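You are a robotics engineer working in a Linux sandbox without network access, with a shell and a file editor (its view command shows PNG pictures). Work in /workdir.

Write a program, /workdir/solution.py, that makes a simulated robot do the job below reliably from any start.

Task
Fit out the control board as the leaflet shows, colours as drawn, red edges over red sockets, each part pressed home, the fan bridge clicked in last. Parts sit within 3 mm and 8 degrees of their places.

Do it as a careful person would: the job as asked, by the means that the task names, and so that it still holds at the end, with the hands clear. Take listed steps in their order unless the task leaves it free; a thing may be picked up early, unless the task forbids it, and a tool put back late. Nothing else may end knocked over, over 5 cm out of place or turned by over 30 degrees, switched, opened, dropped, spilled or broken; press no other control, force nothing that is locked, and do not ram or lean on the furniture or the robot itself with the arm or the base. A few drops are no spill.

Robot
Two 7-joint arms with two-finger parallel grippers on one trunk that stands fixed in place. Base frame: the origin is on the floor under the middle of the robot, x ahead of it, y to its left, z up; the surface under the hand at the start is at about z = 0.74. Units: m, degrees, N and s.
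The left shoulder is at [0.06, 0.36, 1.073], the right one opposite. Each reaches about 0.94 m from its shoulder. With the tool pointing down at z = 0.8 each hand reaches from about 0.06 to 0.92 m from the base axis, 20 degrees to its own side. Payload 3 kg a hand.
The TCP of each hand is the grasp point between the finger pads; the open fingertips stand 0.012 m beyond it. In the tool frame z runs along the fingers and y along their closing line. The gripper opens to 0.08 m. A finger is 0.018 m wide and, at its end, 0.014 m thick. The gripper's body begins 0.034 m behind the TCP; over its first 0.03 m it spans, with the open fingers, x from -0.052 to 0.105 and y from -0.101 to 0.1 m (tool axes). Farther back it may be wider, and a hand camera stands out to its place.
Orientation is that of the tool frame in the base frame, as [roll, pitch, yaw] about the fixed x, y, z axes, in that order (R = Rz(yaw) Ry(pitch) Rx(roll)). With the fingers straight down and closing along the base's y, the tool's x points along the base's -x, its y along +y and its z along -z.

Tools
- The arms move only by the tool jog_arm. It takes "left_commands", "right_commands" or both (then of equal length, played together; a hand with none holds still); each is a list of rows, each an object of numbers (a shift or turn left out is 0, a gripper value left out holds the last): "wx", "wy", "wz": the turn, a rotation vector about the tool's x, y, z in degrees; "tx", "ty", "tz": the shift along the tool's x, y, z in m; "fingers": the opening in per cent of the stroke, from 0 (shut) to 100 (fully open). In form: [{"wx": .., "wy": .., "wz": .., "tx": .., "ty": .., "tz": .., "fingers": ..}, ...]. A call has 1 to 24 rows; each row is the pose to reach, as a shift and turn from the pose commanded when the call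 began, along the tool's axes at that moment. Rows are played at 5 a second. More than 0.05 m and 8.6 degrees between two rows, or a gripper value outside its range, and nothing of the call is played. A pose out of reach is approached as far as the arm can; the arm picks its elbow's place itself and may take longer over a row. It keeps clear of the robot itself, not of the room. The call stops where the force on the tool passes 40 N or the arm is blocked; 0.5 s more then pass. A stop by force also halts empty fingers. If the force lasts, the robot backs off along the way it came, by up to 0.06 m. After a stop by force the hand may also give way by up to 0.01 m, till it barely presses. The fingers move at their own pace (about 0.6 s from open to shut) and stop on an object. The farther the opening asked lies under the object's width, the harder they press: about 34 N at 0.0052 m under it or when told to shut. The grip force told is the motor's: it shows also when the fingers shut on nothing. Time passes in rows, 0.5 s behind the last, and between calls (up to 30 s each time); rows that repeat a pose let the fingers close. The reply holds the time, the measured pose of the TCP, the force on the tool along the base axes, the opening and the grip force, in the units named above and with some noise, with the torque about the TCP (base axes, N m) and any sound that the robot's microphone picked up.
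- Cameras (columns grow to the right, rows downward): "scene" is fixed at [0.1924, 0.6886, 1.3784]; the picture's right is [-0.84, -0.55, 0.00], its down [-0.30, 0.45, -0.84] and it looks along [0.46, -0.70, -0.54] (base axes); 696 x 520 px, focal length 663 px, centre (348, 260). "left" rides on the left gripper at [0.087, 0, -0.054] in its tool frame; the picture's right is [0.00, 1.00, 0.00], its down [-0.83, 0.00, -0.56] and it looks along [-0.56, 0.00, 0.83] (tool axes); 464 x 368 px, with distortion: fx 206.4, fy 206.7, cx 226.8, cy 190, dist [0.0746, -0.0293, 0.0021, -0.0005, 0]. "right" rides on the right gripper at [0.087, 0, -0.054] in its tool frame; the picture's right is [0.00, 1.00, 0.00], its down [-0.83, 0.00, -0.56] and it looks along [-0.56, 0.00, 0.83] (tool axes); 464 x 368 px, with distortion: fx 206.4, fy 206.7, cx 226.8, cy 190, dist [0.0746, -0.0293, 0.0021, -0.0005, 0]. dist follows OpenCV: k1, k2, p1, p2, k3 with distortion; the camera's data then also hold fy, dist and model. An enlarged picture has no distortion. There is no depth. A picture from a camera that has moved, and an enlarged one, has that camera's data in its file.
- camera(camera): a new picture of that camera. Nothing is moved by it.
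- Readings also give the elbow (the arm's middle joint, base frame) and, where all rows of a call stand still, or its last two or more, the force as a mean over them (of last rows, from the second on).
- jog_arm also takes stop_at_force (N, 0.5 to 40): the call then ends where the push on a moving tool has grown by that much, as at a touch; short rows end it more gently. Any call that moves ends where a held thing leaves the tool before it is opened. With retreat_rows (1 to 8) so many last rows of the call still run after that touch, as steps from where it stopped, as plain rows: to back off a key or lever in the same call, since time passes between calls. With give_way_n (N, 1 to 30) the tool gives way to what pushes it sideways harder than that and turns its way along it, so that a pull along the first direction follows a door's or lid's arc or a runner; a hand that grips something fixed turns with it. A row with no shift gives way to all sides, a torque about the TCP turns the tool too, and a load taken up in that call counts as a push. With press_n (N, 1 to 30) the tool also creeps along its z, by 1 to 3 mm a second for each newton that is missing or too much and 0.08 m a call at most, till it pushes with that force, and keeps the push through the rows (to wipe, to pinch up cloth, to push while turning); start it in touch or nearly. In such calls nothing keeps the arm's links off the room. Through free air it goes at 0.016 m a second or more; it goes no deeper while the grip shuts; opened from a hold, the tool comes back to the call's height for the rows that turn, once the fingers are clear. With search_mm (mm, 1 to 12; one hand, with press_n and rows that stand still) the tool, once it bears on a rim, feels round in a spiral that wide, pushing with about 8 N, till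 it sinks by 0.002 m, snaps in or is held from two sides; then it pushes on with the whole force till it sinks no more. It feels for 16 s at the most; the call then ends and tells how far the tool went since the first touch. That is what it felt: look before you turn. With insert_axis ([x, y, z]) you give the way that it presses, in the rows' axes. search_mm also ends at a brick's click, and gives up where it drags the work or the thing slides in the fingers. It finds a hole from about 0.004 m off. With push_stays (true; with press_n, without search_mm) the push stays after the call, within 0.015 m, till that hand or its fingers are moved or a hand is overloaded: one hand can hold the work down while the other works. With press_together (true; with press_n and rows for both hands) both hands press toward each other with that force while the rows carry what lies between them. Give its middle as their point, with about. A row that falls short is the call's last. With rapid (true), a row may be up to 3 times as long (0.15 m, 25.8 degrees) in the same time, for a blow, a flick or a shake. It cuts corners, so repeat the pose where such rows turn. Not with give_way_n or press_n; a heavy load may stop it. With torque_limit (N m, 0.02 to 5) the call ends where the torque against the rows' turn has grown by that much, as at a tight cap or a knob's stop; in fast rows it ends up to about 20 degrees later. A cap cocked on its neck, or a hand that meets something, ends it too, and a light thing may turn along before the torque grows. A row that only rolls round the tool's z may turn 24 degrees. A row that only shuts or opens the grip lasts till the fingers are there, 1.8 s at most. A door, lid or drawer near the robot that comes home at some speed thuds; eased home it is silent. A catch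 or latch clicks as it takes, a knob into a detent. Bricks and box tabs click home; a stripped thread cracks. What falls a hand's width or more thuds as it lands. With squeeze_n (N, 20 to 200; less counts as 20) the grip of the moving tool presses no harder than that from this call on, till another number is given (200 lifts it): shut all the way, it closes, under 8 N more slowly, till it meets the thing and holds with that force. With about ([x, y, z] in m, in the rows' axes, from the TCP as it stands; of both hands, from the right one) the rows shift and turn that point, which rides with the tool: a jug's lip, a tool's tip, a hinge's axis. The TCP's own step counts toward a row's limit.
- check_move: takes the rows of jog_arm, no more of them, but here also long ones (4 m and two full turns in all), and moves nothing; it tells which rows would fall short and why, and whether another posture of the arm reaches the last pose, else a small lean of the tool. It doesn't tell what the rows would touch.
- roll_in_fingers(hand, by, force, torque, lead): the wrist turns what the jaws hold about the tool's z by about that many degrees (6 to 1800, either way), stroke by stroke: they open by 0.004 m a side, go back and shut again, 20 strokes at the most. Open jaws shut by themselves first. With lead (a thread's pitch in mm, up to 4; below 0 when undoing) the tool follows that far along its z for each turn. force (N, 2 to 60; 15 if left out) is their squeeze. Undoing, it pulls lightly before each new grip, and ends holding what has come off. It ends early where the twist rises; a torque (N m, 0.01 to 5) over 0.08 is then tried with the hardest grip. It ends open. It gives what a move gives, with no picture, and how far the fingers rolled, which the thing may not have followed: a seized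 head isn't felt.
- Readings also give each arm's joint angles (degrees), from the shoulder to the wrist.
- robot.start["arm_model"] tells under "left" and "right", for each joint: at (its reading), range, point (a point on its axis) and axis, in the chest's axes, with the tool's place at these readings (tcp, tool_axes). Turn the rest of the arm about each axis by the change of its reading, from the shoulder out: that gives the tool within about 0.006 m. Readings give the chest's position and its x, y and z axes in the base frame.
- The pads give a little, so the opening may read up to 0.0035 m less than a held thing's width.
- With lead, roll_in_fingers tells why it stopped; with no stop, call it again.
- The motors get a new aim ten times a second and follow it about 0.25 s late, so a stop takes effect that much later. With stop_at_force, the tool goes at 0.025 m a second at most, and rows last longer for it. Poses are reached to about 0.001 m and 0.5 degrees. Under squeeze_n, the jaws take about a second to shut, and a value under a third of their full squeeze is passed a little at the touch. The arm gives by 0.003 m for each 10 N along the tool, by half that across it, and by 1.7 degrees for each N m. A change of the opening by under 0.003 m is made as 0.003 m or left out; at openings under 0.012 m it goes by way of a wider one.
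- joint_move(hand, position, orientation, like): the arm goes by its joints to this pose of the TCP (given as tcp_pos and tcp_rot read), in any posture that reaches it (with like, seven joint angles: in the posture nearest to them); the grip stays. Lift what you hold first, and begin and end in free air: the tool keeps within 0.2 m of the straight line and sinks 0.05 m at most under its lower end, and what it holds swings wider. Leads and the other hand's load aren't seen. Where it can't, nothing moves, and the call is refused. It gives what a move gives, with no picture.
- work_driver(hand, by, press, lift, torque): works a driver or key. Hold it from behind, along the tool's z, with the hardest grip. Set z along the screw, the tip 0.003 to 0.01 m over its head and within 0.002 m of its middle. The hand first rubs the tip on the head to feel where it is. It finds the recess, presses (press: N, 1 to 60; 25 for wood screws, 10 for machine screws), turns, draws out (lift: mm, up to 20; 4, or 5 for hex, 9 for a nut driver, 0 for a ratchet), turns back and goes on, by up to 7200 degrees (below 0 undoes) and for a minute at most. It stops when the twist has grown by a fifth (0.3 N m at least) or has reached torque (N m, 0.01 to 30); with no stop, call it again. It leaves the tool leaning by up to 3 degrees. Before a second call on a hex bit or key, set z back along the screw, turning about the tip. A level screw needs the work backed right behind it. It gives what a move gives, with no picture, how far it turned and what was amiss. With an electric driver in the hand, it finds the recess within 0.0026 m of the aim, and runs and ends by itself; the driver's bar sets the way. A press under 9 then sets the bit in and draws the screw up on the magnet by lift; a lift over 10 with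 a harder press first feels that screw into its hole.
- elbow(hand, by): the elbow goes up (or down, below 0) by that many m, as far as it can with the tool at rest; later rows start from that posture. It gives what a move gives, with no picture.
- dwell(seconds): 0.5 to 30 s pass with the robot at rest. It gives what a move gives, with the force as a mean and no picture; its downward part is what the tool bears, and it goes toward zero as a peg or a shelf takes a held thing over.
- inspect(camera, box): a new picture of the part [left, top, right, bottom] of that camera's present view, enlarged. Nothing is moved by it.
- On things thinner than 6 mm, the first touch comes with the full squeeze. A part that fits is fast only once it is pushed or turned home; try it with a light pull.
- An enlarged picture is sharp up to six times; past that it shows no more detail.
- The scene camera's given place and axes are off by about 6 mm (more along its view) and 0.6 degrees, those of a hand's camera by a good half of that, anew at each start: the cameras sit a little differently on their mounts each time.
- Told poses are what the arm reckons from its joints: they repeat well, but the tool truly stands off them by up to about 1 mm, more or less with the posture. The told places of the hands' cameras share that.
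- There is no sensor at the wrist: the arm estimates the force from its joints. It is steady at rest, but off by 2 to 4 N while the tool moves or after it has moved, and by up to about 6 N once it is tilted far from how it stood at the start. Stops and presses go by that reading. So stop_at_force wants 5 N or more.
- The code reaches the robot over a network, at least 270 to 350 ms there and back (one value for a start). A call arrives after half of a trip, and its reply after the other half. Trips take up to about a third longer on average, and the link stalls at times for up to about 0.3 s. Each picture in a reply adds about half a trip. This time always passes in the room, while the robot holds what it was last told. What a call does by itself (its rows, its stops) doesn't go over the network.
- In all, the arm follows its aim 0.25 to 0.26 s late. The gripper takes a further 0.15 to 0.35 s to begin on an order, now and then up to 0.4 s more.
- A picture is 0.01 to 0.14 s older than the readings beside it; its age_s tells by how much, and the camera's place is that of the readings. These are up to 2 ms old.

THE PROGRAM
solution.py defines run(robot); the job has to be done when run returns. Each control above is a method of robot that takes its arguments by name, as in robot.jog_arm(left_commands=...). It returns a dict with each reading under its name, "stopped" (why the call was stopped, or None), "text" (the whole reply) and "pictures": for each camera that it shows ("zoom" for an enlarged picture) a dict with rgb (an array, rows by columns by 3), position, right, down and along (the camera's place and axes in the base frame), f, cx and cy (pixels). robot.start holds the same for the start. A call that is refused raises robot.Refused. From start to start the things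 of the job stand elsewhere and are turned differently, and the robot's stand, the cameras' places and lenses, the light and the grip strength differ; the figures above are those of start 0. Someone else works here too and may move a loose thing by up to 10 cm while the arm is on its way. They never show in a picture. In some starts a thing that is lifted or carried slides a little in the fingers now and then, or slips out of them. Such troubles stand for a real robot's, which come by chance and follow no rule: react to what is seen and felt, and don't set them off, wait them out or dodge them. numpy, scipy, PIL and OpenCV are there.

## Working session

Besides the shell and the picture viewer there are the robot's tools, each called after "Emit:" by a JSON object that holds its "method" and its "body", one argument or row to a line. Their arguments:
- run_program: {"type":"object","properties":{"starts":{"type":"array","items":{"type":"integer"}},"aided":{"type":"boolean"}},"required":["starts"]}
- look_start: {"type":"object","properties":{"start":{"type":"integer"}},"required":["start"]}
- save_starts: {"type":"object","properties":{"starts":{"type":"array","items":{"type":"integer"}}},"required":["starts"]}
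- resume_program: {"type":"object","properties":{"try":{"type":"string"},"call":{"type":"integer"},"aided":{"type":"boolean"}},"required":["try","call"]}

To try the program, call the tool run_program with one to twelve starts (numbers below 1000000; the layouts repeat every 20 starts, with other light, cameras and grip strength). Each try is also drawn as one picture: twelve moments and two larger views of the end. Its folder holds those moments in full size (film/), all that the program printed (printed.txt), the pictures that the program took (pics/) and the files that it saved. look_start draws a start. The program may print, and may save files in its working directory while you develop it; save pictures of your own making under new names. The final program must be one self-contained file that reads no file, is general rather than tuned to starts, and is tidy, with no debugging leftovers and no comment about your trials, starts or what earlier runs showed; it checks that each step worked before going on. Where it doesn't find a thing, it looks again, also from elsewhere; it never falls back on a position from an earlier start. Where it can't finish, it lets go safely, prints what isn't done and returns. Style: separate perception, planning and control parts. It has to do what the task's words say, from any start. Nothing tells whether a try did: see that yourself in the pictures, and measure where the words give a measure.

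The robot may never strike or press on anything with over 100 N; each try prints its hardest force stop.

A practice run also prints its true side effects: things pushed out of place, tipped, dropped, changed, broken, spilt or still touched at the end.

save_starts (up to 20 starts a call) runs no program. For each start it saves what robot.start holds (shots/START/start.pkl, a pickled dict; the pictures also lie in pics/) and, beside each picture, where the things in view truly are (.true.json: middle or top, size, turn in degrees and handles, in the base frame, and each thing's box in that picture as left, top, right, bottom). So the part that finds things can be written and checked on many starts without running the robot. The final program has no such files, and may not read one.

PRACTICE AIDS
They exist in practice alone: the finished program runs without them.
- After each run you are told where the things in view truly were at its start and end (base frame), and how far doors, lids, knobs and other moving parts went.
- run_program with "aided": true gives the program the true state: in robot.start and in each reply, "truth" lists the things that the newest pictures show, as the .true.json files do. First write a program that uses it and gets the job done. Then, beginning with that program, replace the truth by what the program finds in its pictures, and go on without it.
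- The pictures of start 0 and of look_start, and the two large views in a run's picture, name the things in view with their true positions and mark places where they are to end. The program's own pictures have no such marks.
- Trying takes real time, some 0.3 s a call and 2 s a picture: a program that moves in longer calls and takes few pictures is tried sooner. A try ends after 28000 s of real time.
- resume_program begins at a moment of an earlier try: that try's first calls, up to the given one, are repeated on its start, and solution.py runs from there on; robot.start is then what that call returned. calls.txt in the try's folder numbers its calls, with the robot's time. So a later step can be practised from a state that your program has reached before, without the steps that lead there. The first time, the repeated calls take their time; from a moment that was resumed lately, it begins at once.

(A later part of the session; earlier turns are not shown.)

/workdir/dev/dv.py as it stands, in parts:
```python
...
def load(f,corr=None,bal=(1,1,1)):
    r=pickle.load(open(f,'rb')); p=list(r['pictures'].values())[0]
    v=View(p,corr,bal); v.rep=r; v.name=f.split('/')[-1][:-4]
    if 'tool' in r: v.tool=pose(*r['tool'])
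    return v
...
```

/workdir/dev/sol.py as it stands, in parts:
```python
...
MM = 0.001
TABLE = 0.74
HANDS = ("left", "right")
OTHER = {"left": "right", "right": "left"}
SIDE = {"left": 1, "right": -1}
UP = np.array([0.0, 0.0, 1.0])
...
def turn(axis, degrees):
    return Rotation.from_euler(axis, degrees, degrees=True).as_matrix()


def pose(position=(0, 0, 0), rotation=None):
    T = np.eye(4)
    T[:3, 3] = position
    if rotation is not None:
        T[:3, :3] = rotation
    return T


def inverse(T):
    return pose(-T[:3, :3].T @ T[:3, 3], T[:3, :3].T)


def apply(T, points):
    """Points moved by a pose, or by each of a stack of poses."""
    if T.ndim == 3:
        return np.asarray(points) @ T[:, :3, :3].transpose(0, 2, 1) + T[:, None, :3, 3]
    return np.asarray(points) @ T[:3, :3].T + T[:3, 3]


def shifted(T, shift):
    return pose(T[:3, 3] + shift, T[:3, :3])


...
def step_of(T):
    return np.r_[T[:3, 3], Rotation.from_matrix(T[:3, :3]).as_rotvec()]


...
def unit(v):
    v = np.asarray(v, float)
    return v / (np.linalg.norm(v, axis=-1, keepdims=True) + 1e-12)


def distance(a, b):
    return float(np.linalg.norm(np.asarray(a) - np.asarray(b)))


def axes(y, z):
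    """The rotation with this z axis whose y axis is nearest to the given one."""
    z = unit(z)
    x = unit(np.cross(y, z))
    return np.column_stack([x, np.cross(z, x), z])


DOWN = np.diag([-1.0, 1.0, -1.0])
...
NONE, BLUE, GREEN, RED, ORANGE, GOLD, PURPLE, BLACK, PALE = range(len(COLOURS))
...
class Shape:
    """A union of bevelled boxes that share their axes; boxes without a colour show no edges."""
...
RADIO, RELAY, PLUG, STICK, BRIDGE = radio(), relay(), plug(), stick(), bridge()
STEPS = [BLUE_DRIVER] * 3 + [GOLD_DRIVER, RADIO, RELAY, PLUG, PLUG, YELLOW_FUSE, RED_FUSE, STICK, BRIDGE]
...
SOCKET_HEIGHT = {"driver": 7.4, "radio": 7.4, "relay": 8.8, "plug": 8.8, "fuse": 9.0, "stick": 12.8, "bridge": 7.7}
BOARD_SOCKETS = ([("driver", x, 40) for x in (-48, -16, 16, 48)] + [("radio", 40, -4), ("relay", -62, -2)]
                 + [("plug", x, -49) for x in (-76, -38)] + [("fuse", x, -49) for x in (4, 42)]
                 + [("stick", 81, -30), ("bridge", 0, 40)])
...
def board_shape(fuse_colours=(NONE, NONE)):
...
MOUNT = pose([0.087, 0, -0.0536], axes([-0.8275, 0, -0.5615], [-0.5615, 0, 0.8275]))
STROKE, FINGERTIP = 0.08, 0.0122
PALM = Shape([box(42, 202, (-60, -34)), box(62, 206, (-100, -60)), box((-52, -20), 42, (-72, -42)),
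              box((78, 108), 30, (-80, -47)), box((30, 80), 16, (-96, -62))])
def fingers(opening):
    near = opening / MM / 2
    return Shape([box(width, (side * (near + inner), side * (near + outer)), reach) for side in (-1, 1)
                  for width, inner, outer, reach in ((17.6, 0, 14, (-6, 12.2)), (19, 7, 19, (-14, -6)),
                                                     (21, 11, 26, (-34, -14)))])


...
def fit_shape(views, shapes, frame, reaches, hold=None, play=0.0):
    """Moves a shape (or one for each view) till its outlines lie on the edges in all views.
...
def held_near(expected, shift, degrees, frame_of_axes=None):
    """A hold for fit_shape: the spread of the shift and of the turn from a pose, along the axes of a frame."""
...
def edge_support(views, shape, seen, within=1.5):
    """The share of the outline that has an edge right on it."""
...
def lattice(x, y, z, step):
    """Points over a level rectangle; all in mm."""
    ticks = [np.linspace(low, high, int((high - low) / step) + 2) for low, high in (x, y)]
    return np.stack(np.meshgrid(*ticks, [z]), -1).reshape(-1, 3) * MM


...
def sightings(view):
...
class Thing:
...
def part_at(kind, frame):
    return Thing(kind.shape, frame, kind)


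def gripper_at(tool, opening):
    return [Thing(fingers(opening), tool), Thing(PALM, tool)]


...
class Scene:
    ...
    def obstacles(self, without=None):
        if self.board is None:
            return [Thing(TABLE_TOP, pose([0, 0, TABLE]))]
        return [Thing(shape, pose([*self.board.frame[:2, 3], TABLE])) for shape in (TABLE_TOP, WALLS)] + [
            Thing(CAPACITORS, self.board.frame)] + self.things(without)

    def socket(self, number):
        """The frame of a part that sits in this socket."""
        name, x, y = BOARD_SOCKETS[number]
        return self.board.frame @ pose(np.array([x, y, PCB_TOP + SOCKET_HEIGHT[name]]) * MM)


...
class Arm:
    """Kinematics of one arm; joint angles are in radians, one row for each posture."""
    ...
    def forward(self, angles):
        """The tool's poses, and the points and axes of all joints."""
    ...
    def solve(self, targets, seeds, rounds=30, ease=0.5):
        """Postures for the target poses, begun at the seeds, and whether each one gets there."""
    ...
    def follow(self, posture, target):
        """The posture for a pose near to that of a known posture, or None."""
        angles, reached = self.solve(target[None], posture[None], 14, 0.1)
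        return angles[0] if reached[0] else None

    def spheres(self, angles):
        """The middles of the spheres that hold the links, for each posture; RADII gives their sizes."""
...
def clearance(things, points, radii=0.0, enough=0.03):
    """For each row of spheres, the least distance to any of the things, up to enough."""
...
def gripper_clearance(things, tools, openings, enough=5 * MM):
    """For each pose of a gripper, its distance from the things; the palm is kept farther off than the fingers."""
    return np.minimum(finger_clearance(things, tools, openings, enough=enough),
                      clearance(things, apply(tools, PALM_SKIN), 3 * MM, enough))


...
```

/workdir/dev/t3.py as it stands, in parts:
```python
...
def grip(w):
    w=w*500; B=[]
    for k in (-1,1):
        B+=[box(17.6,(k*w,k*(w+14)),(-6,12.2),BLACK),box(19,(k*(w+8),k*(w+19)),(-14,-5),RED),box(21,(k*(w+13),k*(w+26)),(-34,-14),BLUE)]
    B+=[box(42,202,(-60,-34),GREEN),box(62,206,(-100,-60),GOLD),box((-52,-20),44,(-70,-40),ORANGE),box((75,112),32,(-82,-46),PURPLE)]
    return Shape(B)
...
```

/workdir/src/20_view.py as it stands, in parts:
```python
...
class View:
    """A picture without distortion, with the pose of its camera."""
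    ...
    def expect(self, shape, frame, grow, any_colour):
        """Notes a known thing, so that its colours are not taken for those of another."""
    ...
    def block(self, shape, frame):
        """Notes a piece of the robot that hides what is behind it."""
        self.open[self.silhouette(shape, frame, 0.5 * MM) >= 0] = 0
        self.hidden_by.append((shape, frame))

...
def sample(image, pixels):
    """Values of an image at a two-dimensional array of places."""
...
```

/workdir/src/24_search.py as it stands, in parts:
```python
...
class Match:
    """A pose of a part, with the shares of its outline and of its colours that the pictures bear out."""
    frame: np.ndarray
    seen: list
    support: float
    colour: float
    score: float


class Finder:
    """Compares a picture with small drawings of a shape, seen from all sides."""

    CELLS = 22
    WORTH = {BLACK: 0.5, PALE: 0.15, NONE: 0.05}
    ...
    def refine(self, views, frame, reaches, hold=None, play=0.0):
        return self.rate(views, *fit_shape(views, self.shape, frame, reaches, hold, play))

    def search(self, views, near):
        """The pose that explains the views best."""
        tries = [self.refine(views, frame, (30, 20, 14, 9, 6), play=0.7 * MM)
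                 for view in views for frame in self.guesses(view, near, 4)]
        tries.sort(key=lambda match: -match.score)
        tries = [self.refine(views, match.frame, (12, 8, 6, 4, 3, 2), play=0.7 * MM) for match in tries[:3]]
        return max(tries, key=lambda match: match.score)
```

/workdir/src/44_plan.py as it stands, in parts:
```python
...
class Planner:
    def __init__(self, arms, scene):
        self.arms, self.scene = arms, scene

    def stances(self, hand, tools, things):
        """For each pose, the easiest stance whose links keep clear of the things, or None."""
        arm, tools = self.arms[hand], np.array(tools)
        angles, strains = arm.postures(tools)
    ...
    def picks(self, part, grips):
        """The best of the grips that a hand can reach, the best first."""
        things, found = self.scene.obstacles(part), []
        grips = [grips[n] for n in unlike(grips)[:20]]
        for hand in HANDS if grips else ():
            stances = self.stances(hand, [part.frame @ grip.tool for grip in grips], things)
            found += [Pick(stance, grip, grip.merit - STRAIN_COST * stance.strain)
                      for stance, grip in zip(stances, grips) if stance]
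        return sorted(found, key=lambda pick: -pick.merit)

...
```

```bash
cd /workdir
cat > dev/a14.py <<'E'
import pickle,numpy as np
np.set_printoptions(precision=2,suppress=True,linewidth=200)
R=pickle.load(open('/workdir/dev/ident.pkl','rb'))
print('no sighting',[(r[0],r[1],r[2]) for r in R if np.ndim(r[3])==0]); R=[r for r in R if np.ndim(r[3])]
for n in sorted(set(r[2] for r in R)):
    Q=[r for r in R if r[2]==n]; print(n,'areas min',np.min([r[3] for r in Q],0)[1:8].round(),'max',np.max([r[3] for r in Q],0)[1:8].round(),'d',round(max(r[5] for r in Q),3))
    print('   own',np.min([r[4].get(n,(0,0,0,9))[:3] for r in Q],0),'bad',[(r[0],r[1],round(r[5],3)) for r in Q if r[4].get(n,(0,0,0,9))[3]>0.002])
    W=[(r[4].get(n,(0,))[0]-r[4][o][0],o,np.round(r[4][o][:3],2).tolist()) for r in Q for o in r[4] if o!=n]
    if W: print('   closest',min(W))
E
python dev/a14.py
```

```text
no sighting [(2, 'p09', 'firmware stick'), (4, 'p08', 'firmware stick'), (5, 'p09', 'firmware stick'), (8, 'p08', 'firmware stick'), (10, 'p08', 'firmware stick'), (16, 'p08', 'firmware stick')]
blue stepper driver areas min [56.  0.  0.  1. 34.  0. 32.] max [251.   0.  51.  22.  88.   0. 178.] d 0.013
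   own [0.25 0.33 0.31] bad [(3, 'p07', 0.013), (7, 'p01', 0.009), (7, 'p07', 0.007)]
   closest (np.float32(0.16489008), 'gold stepper driver', [0.28, 0.84, 0.25])
firmware stick areas min [  0.   0.   0.   0.   0. 242.   0.] max [  4.   0.   0.   0.   0. 487.   2.] d 0.02
   own [0.17 0.3  0.4 ] bad [(0, 'p08', 0.019), (1, 'p08', 0.02), (3, 'p08', 0.02), (6, 'p08', 0.02), (7, 'p08', 0.02), (9, 'p09', 0.019), (11, 'p08', 0.02), (12, 'p08', 0.02), (13, 'p08', 0.02), (14, 'p08', 0.02), (15, 'p08', 0.019), (17, 'p08', 0.019), (18, 'p09', 0.019), (19, 'p08', 0.019)]
gold stepper driver areas min [  0.   0.   5.  12. 165.   0.  39.] max [  0.   0.  51.  58. 269.   0.  84.] d 0.013
   own [0.3  0.67 0.41] bad [(4, 'p00', 0.013)]
   closest (np.float32(0.08168176), 'yellow fuse', [0.35, 0.57, 0.66])
radio module areas min [51.  0. 10.  1.  5.  1.  4.] max [347.   0.  89.  24.  30.   6. 115.] d 0.02
   own [ 0.01  0.23 -0.33] bad [(2, 'p05', 0.02)]
   closest (np.float32(-0.028420098), 'blue stepper driver', [0.04, 0.21, -0.1])
red fuse areas min [  0.   0. 184.   0.   0.   0.   0.] max [  0.   0. 201.   0.   0.   0.  16.] d 0.007
   own [0.44 0.9  0.92] bad []
relay areas min [  0.   0.   0. 571. 215.   0.   0.] max [  3.   0.   4. 714. 384.   0. 225.] d 0.013
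   own [0.52 0.71 0.85] bad [(6, 'p02', 0.005)]
   closest (np.float32(0.34530202), 'yellow fuse', [0.18, 0.37, 0.28])
terminal plug areas min [  0. 330.   0.   0.   0.   0.   0.] max [  0. 402.   0.   0.   0.   0.  76.] d 0.008
   own [0.58 0.83 0.81] bad []
yellow fuse areas min [  0.   0.   0.   0. 180.   0.   0.] max [  0.   0.   0.   0. 198.   0.   3.] d 0.007
   own [0.44 0.91 0.87] bad []
   closest (np.float32(0.28357634), 'gold stepper driver', [0.18, 0.32, 0.33])
```

```bash
cd /workdir; cat >> src/44_plan.py <<'E'

    def viewpoints(self, hand, point, ways):
        """Postures whose camera has a free sight of a point, with their yaws; ways are (yaw, tilt, distance)."""
        things = self.scene.obstacles()
        cameras = np.array([pose(point, turn("yz", (tilt, yaw)) @ DOWN @ MOUNT[:3, :3]) @ pose([0, 0, -away])
                            for yaw, tilt, away in ways])
        tools = cameras @ inverse(MOUNT)
        sight = point + unit(cameras[:, None, :3, 3] - point) * np.arange(0.03, 0.15, 0.006)[:, None]
        free = (gripper_clearance(things, tools, STROKE, 0.03) > 0.02) & (clearance(things, sight) > 2 * MM)
        return [(stance.posture, way[0]) for stance, way, clear in zip(self.stances(hand, tools, things), ways, free)
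                if stance and clear]

    def limbs(self, hand, posture, opening=STROKE):
        """An arm as things to keep clear of."""
        arm = self.arms[hand]
        links = [np.r_[middle, [0.85 * radius] * 3, 0, NONE] for middle, radius in zip(arm.spheres(posture)[0], arm.RADII)]
        return [Thing(Shape(links), np.eye(4))] + gripper_at(arm.forward(posture)[0][0], opening)

    def routes(self, hand, start, goal, opening, load, others):
        """Lists of postures that lead from start to goal well clear of everything, the shortest first."""
        arm, things = self.arms[hand], self.scene.obstacles() + others

        def gaps(postures):
            tools = arm.forward(postures)[0]
            gap = np.minimum(gripper_clearance(things, tools, opening, 0.03),
                             clearance(things, arm.spheres(postures), arm.RADII))
            if load:
                skin = load.kind.shape.skin(8 * MM)
                gap = np.minimum(gap, clearance(things, apply(tools @ inverse(load.grip.tool), skin)))
            return gap, tools[:, :3, 3]

        def raised(posture, height):
            tool = arm.forward(posture)[0][0]
            for inward in (0.04, 0.1, 0):
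                found = arm.follow(posture, shifted(tool, [-inward, 0, max(0.05, TABLE + height - tool[2, 3])]))
                if found is not None:
                    return found
            return posture

        ends, places = gaps(np.array([start, goal]))
        low, high = ([raised(posture, height) for posture in (start, goal)] for height in (0.22, 0.36))
        rest = self.rests[hand]
        for stops in ([], low[1:], low[:1], low, high, [rest], [low[0], rest, low[1]], [high[0], rest, high[1]]):
            legs = zip([start] + stops, stops + [goal])
            gap, path = gaps(np.concatenate([np.linspace(a, b, int(np.abs(b - a).max() / 0.07) + 6) for a, b in legs]))
            allowed = (ends - 3 * MM) + 0.12 * np.linalg.norm(path[:, None] - places, axis=2)
            if (gap >= np.minimum(allowed.min(1), 0.022)).all():
                yield stops + [goal]
E
python - <<'E'
p='/workdir/src/44_plan.py'; s=open(p).read()
s=s.replace('''        self.arms, self.scene = arms, scene
''','''        self.arms, self.scene = arms, scene
        self.rests = {hand: self.stances(hand, [pose([0.36, SIDE[hand] * 0.4, 1.03], DOWN)], [])[0].posture
                      for hand in HANDS}
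        self.resting = {hand: self.limbs(hand, self.rests[hand]) for hand in HANDS}
''')
s=s.replace("stances = self.stances(hand, [part.frame @ grip.tool for grip in grips], things)","stances = self.stances(hand, [part.frame @ grip.tool for grip in grips], things + self.resting[OTHER[hand]])")
open(p,'w').write(s)
E
cat > src/32_eyes.py <<'E'


class Eyes:
    """Turns the pictures of the hands' cameras into poses; it never moves the robot."""

    def __init__(self, body, scene):
        self.body, self.scene = body, scene
        self.corrections = dict.fromkeys(HANDS, np.eye(4))
        self.balances = dict.fromkeys(HANDS, np.ones(3))
        self.finders = {kind: Finder(kind.shape) for kind in set(STEPS)}

    def plain(self, hand, point=None, size=None):
        """The camera's whole picture, or one of about this size round a point."""
        picture = self.body.picture(hand, point, size, self.corrections[hand])
        return View(picture, self.corrections[hand], self.balances[hand])

    def look(self, hand, point=None, size=None, known=()):
        """A picture in which the grippers and the known things are noted."""
        view = self.plain(hand, point, size)
        for shape in (fingers(self.body.width(hand)), Shape(PALM.boxes[:2])):
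            view.block(shape, self.body.tool(hand))
        for thing in gripper_at(self.body.tool(OTHER[hand]), self.body.width(OTHER[hand])):
            view.block(thing.shape, thing.frame)
        self.note(view, known)
        return view

    def note(self, view, things):
        coarse = view.f < 300
        for thing in things:
            if thing is self.scene.leaflet:
                view.expect(thing.shape, thing.frame, 10 * MM, True)
            elif thing in self.scene.holders:
                view.expect(Shape([np.r_[piece[:7], BLACK] for piece in thing.shape.boxes]), thing.frame, 4 * MM, False)
            else:
                view.expect(thing.shape, thing.frame, 2.5 * MM, coarse or thing.kind is not None)

    def fit_board(self, views, reaches):
        """The board's pose as these views have it, or None where it does not show clearly."""
        board = self.scene.board
        hold = held_near(board.frame, np.array([4, 4, 2]) * MM, np.array([0.1, 0.1, 1]))
        frame, seen = fit_shape(views, board.shape, board.frame, reaches, hold)
        return frame if edge_support(views, board.shape, seen) > 0.55 else None

    def read_board(self, view):
        """The socket for each step of the leaflet, going by the colours on the board."""
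        def share(number, colour, points):
            pixels = view.pixels(points, self.scene.socket(number))
            return sample(view.colours[..., colour], pixels[None]).mean()

        numbers = {name: [n for n, socket in enumerate(BOARD_SOCKETS) if socket[0] == name] for name in SOCKET_HEIGHT}
        patch, rim = lattice((-2, 2), (-8, 8), -SOCKET_HEIGHT["driver"], 2), lattice((-9, 9), (-2, 2), 0, 2)
        numbers["driver"].sort(key=lambda n: share(n, GOLD, patch) > 0.3)
        numbers["fuse"].sort(key=lambda n: share(n, RED, rim) - share(n, GOLD, rim))
        colours = [GOLD, RED] if numbers["fuse"][0] < numbers["fuse"][1] else [RED, GOLD]
        self.scene.board.shape = board_shape(colours)
        return [n for name in SOCKET_HEIGHT for n in numbers[name]]

    def confirm(self, kind, views, frame, shift, degrees, axes_of=None):
        """A part's pose near the one expected, or None if the views do not bear one out."""
        finder = self.finders[kind]
        hold = held_near(frame, np.asarray(shift), np.asarray(degrees), axes_of)
        scale = views[0].f / distance(apply(frame, kind.shape.centre), views[0].camera[:3, 3])
        first = max(4, min(2.5 * MM * scale, 26))
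        match = max((finder.refine(views, frame, np.geomspace(reach, 2, 7), hold) for reach in (first, first / 2)),
                    key=lambda match: match.score)
        return match if match.good else None

    def identify(self, views, near, kinds):
        """The part that two close views show about at this place, or None."""
        rays, areas = [], 0
        for view in views:
            toward = unit(near - view.camera[:3, 3])
            patches = [patch for patch in sightings(view) if np.linalg.norm(
                np.cross(patch.point - view.camera[:3, 3], toward)) < (0.07 if kinds == [BRIDGE] else 0.018)]
            if patches:
                middle = np.average([patch.point for patch in patches], 0, [patch.areas.sum() for patch in patches])
                rays.append((view.camera[:3, 3], unit(middle - view.camera[:3, 3])))
                areas = areas + sum(patch.areas for patch in patches)
        if len(rays) < len(views):
            return None
        across = [np.eye(3) - np.outer(along, along) for _, along in rays]
        middle = np.linalg.solve(sum(across) + 0.02 * np.eye(3),
                                 sum(a @ origin for a, (origin, _) in zip(across, rays)) + 0.02 * near)
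        found = [(self.finders[kind].search(views, middle), kind) for kind in kinds if areas[kind.colour] > 20e-6]
        found = [(match.score * kind.shape.radius, match, kind) for match, kind in found if match.good]
        if not found:
            return None
        _, match, kind = max(found, key=lambda entry: entry[0])
        return part_at(kind, settled(kind, match.frame))


def settled(kind, frame):
    """A measured pose, put right on the table where it all but touches it."""
    above = apply(frame, kind.shape.corners)[:, 2].min() - TABLE
    return shifted(frame, -above * UP) if above < 1.8 * MM else frame
E
python - <<'E'
p='/workdir/src/24_search.py'; s=open(p).read()
s=s.replace('''    score: float

''','''    score: float

    @property
    def good(self):
        return self.support > 0.55 and self.colour > 0.25

''',1)
open(p,'w').write(s)
E
cat > src/50_body.py <<'E'


# ======================================================================================
# Control: readings and plain moves
# ======================================================================================

@dataclass
class Load:
    """What a hand holds, and the opening that it read when it took hold."""
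    kind: Kind
    grip: Grip
    reading: float


class Body:
    def __init__(self, robot):
        self.robot, self.reading = robot, robot.start
        chest = pose(robot.start["chest position"], np.transpose(robot.start["chest axes"]))
        self.arms = {hand: Arm(robot.start["arm_model"][hand], chest) for hand in HANDS}
        self.offsets = dict.fromkeys(HANDS, np.eye(4))
        self.loads = dict.fromkeys(HANDS)

    def told(self, hand):
        return pose(self.reading[f"{hand}_tcp_pos"], turn("xyz", self.reading[f"{hand}_tcp_rot"]))

    def tool(self, hand):
        """The tool's pose in the frame of its camera's pictures."""
        return self.told(hand) @ self.offsets[hand]

    def posture(self, hand):
        return np.radians(self.reading[f"{hand}_joint angles"])

    def width(self, hand):
        return self.reading[f"{hand}_width"]

    def held(self, hand):
        """The pose of the part in a hand."""
        return self.tool(hand) @ inverse(self.loads[hand].grip.tool)

    def picture(self, hand, point, size, correction):
        if point is None:
            picture = self.robot.camera(camera=hand)["pictures"][hand]
        else:
            lens = self.robot.start["pictures"][hand]
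            x, y, depth = apply(inverse(self.tool(hand) @ MOUNT @ correction), point)
            whole = np.array(np.shape(lens["rgb"])[1::-1])
            half = whole / 2 * np.clip(lens["f"] * size / depth / whole[1], 0.17, 1)
            middle = np.array([x, y]) / depth * lens["f"] * (1 + lens["dist"][0] * (x * x + y * y) / depth ** 2)
            middle = np.clip(middle + [lens["cx"], lens["cy"]], half, whole - half)
            corners = np.rint(np.r_[middle - half, middle + half]).astype(int).tolist()
            picture = self.robot.inspect(camera=hand, box=corners)["pictures"]["zoom"]
        if point is None:
            camera = pose(picture["position"], axes(picture["down"], picture["along"]))
            self.offsets[hand] = inverse(self.told(hand)) @ camera @ inverse(MOUNT)
        return picture

    def play(self, hand, rows, **options):
        """Plays rows; tells whether they ran to their end."""
        self.reading = self.robot.jog_arm(**{f"{hand}_commands": rows}, **options)
        return not self.reading["stopped"]

    def jog(self, hand, target, opening=None, pace=0.04, **options):
        """Moves the tool straight to a pose, at most pace metres a row; tells whether it got there."""
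        step = step_of(inverse(self.tool(hand)) @ target)
        step[3:] = np.degrees(step[3:])
        count = min(24, int(max(np.linalg.norm(step[:3]) / pace, np.linalg.norm(step[3:]) / 7)) + 1)
        rows = [dict(zip(("tx", "ty", "tz", "wx", "wy", "wz"), (step * (n + 1) / count).tolist())) for n in range(count)]
        if opening is not None:
            rows = [dict(row, fingers=min(100.0, 100 * opening / STROKE)) for row in rows]
        return self.play(hand, rows, **options) and distance(self.tool(hand)[:3, 3], target[:3, 3]) < 4 * MM

    def set_fingers(self, hand, opening):
        self.play(hand, [{"fingers": min(100.0, 100 * opening / STROKE)}] * 2)

    def press(self, hand, direction, force, **options):
        """Pushes along a direction of the base frame till the force is reached."""
        along = (direction @ self.tool(hand)[:3, :3]).tolist()
        self.play(hand, [{"tz": 0.0}] * 8, press_n=force, insert_axis=along, **options)

    def swing(self, hand, posture):
        """Goes to a posture by the joints; tells whether it got there."""
        target = self.arms[hand].forward(posture)[0][0]
        orientation = Rotation.from_matrix(target[:3, :3]).as_euler("xyz", degrees=True)
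        try:
            self.reading = self.robot.joint_move(hand=hand, position=target[:3, 3].tolist(),
                                                 orientation=orientation.tolist(), like=np.degrees(posture).tolist())
        except self.robot.Refused:
            return False
        return not self.reading["stopped"]
E
cd dev; python - <<'E'
import pickle,numpy as np
r=pickle.load(open('../data/0/p00_0.pkl','rb')); p=r['pictures']['zoom']; print({k:v for k,v in p.items() if k!='rgb'},p['rgb'].shape, r.keys(), r['tool'])
r=pickle.load(open('../data/0/right_board0.pkl','rb')); p=r['pictures']['zoom']; print({k:v for k,v in p.items() if k!='rgb'})
r=pickle.load(open('../data/0/first.pkl','rb')); print(r.keys(), {k:v for k,v in r['pictures']['right'].items() if k!='rgb'})
E
```

```text
{'position': array([0.732 , 0.3615, 0.8892]), 'right': array([0.577 , 0.8168, 0.0011]), 'down': array([ 0.6749, -0.4775,  0.5626]), 'along': array([ 0.46  , -0.3238, -0.8267]), 'f': 1230.8, 'cx': 230.7, 'cy': 187.0, 'age_s': 0.116} (374, 464, 3) dict_keys(['stopped', 'text', '5.96 times; it has an f, cx and cy of its own', 'truth', 'pictures', 'tool', 'hand', 'width', 'thing']) (array([0.8028, 0.3133, 0.836 ]), array([[-8.17143654e-01,  5.76432316e-01, -1.42618617e-03],
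       [ 5.76431438e-01,  8.17144898e-01,  1.00606367e-03],
       [ 1.74532837e-03, -1.22514845e-16, -9.99998477e-01]]))
{'position': array([ 0.5801, -0.0552,  0.9647]), 'right': array([-0.0025,  1.    ,  0.0013]), 'down': array([0.9264, 0.0018, 0.3766]), 'along': array([ 0.3766,  0.0022, -0.9264]), 'f': 437.4, 'cx': 232.3, 'cy': 186.3, 'age_s': 0.124}
dict_keys(['stopped', 'text', 'taken', 'truth', 'pictures', 'tool', 'hand', 'width']) {'position': array([ 0.3321, -0.1015,  1.0832]), 'right': array([-1.e-04,  1.e+00,  8.e-04]), 'down': array([ 8.269e-01, -4.000e-04,  5.624e-01]), 'along': array([ 5.624e-01,  7.000e-04, -8.269e-01]), 'f': 206.4, 'cx': 226.8, 'cy': 190.0, 'fy': 206.7, 'dist': array([ 0.0746, -0.0293,  0.0021, -0.0005,  0.    ]), 'model': 'radial', 'age_s': 0.12}
```

```bash
cd /workdir/dev; python - <<'E'
import pickle,numpy as np
r=pickle.load(open('../data/0/right_own50.pkl','rb')); p=r['pictures']['zoom']; print({k:v for k,v in p.items() if k!='rgb'},p['rgb'].shape, r['tool'][1]@[-0.5615,0,0.8275])
E
cd ..; python - <<'E'
p='/workdir/src/50_body.py'; s=open(p).read()
s=s.replace('''        if point is None:
            camera = pose(picture["position"], axes(picture["down"], picture["along"]))
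            self.offsets[hand] = inverse(self.told(hand)) @ camera @ inverse(MOUNT)
''','''        camera = pose(picture["position"], axes(picture["down"], picture["along"]))
        self.offsets[hand] = inverse(self.told(hand)) @ camera @ inverse(MOUNT)
''')
open(p,'w').write(s)
E
```

```text
{'position': array([ 0.623 , -0.1754,  0.9421]), 'right': array([-9.395e-01,  3.425e-01, -1.000e-04]), 'down': array([0.2836, 0.7781, 0.5605]), 'along': array([ 0.192 ,  0.5266, -0.8282]), 'f': 551.3, 'cx': 231.3, 'cy': -52.7, 'age_s': 0.124} (374, 464, 3) [ 0.19241237  0.52442592 -0.8294537 ]
```

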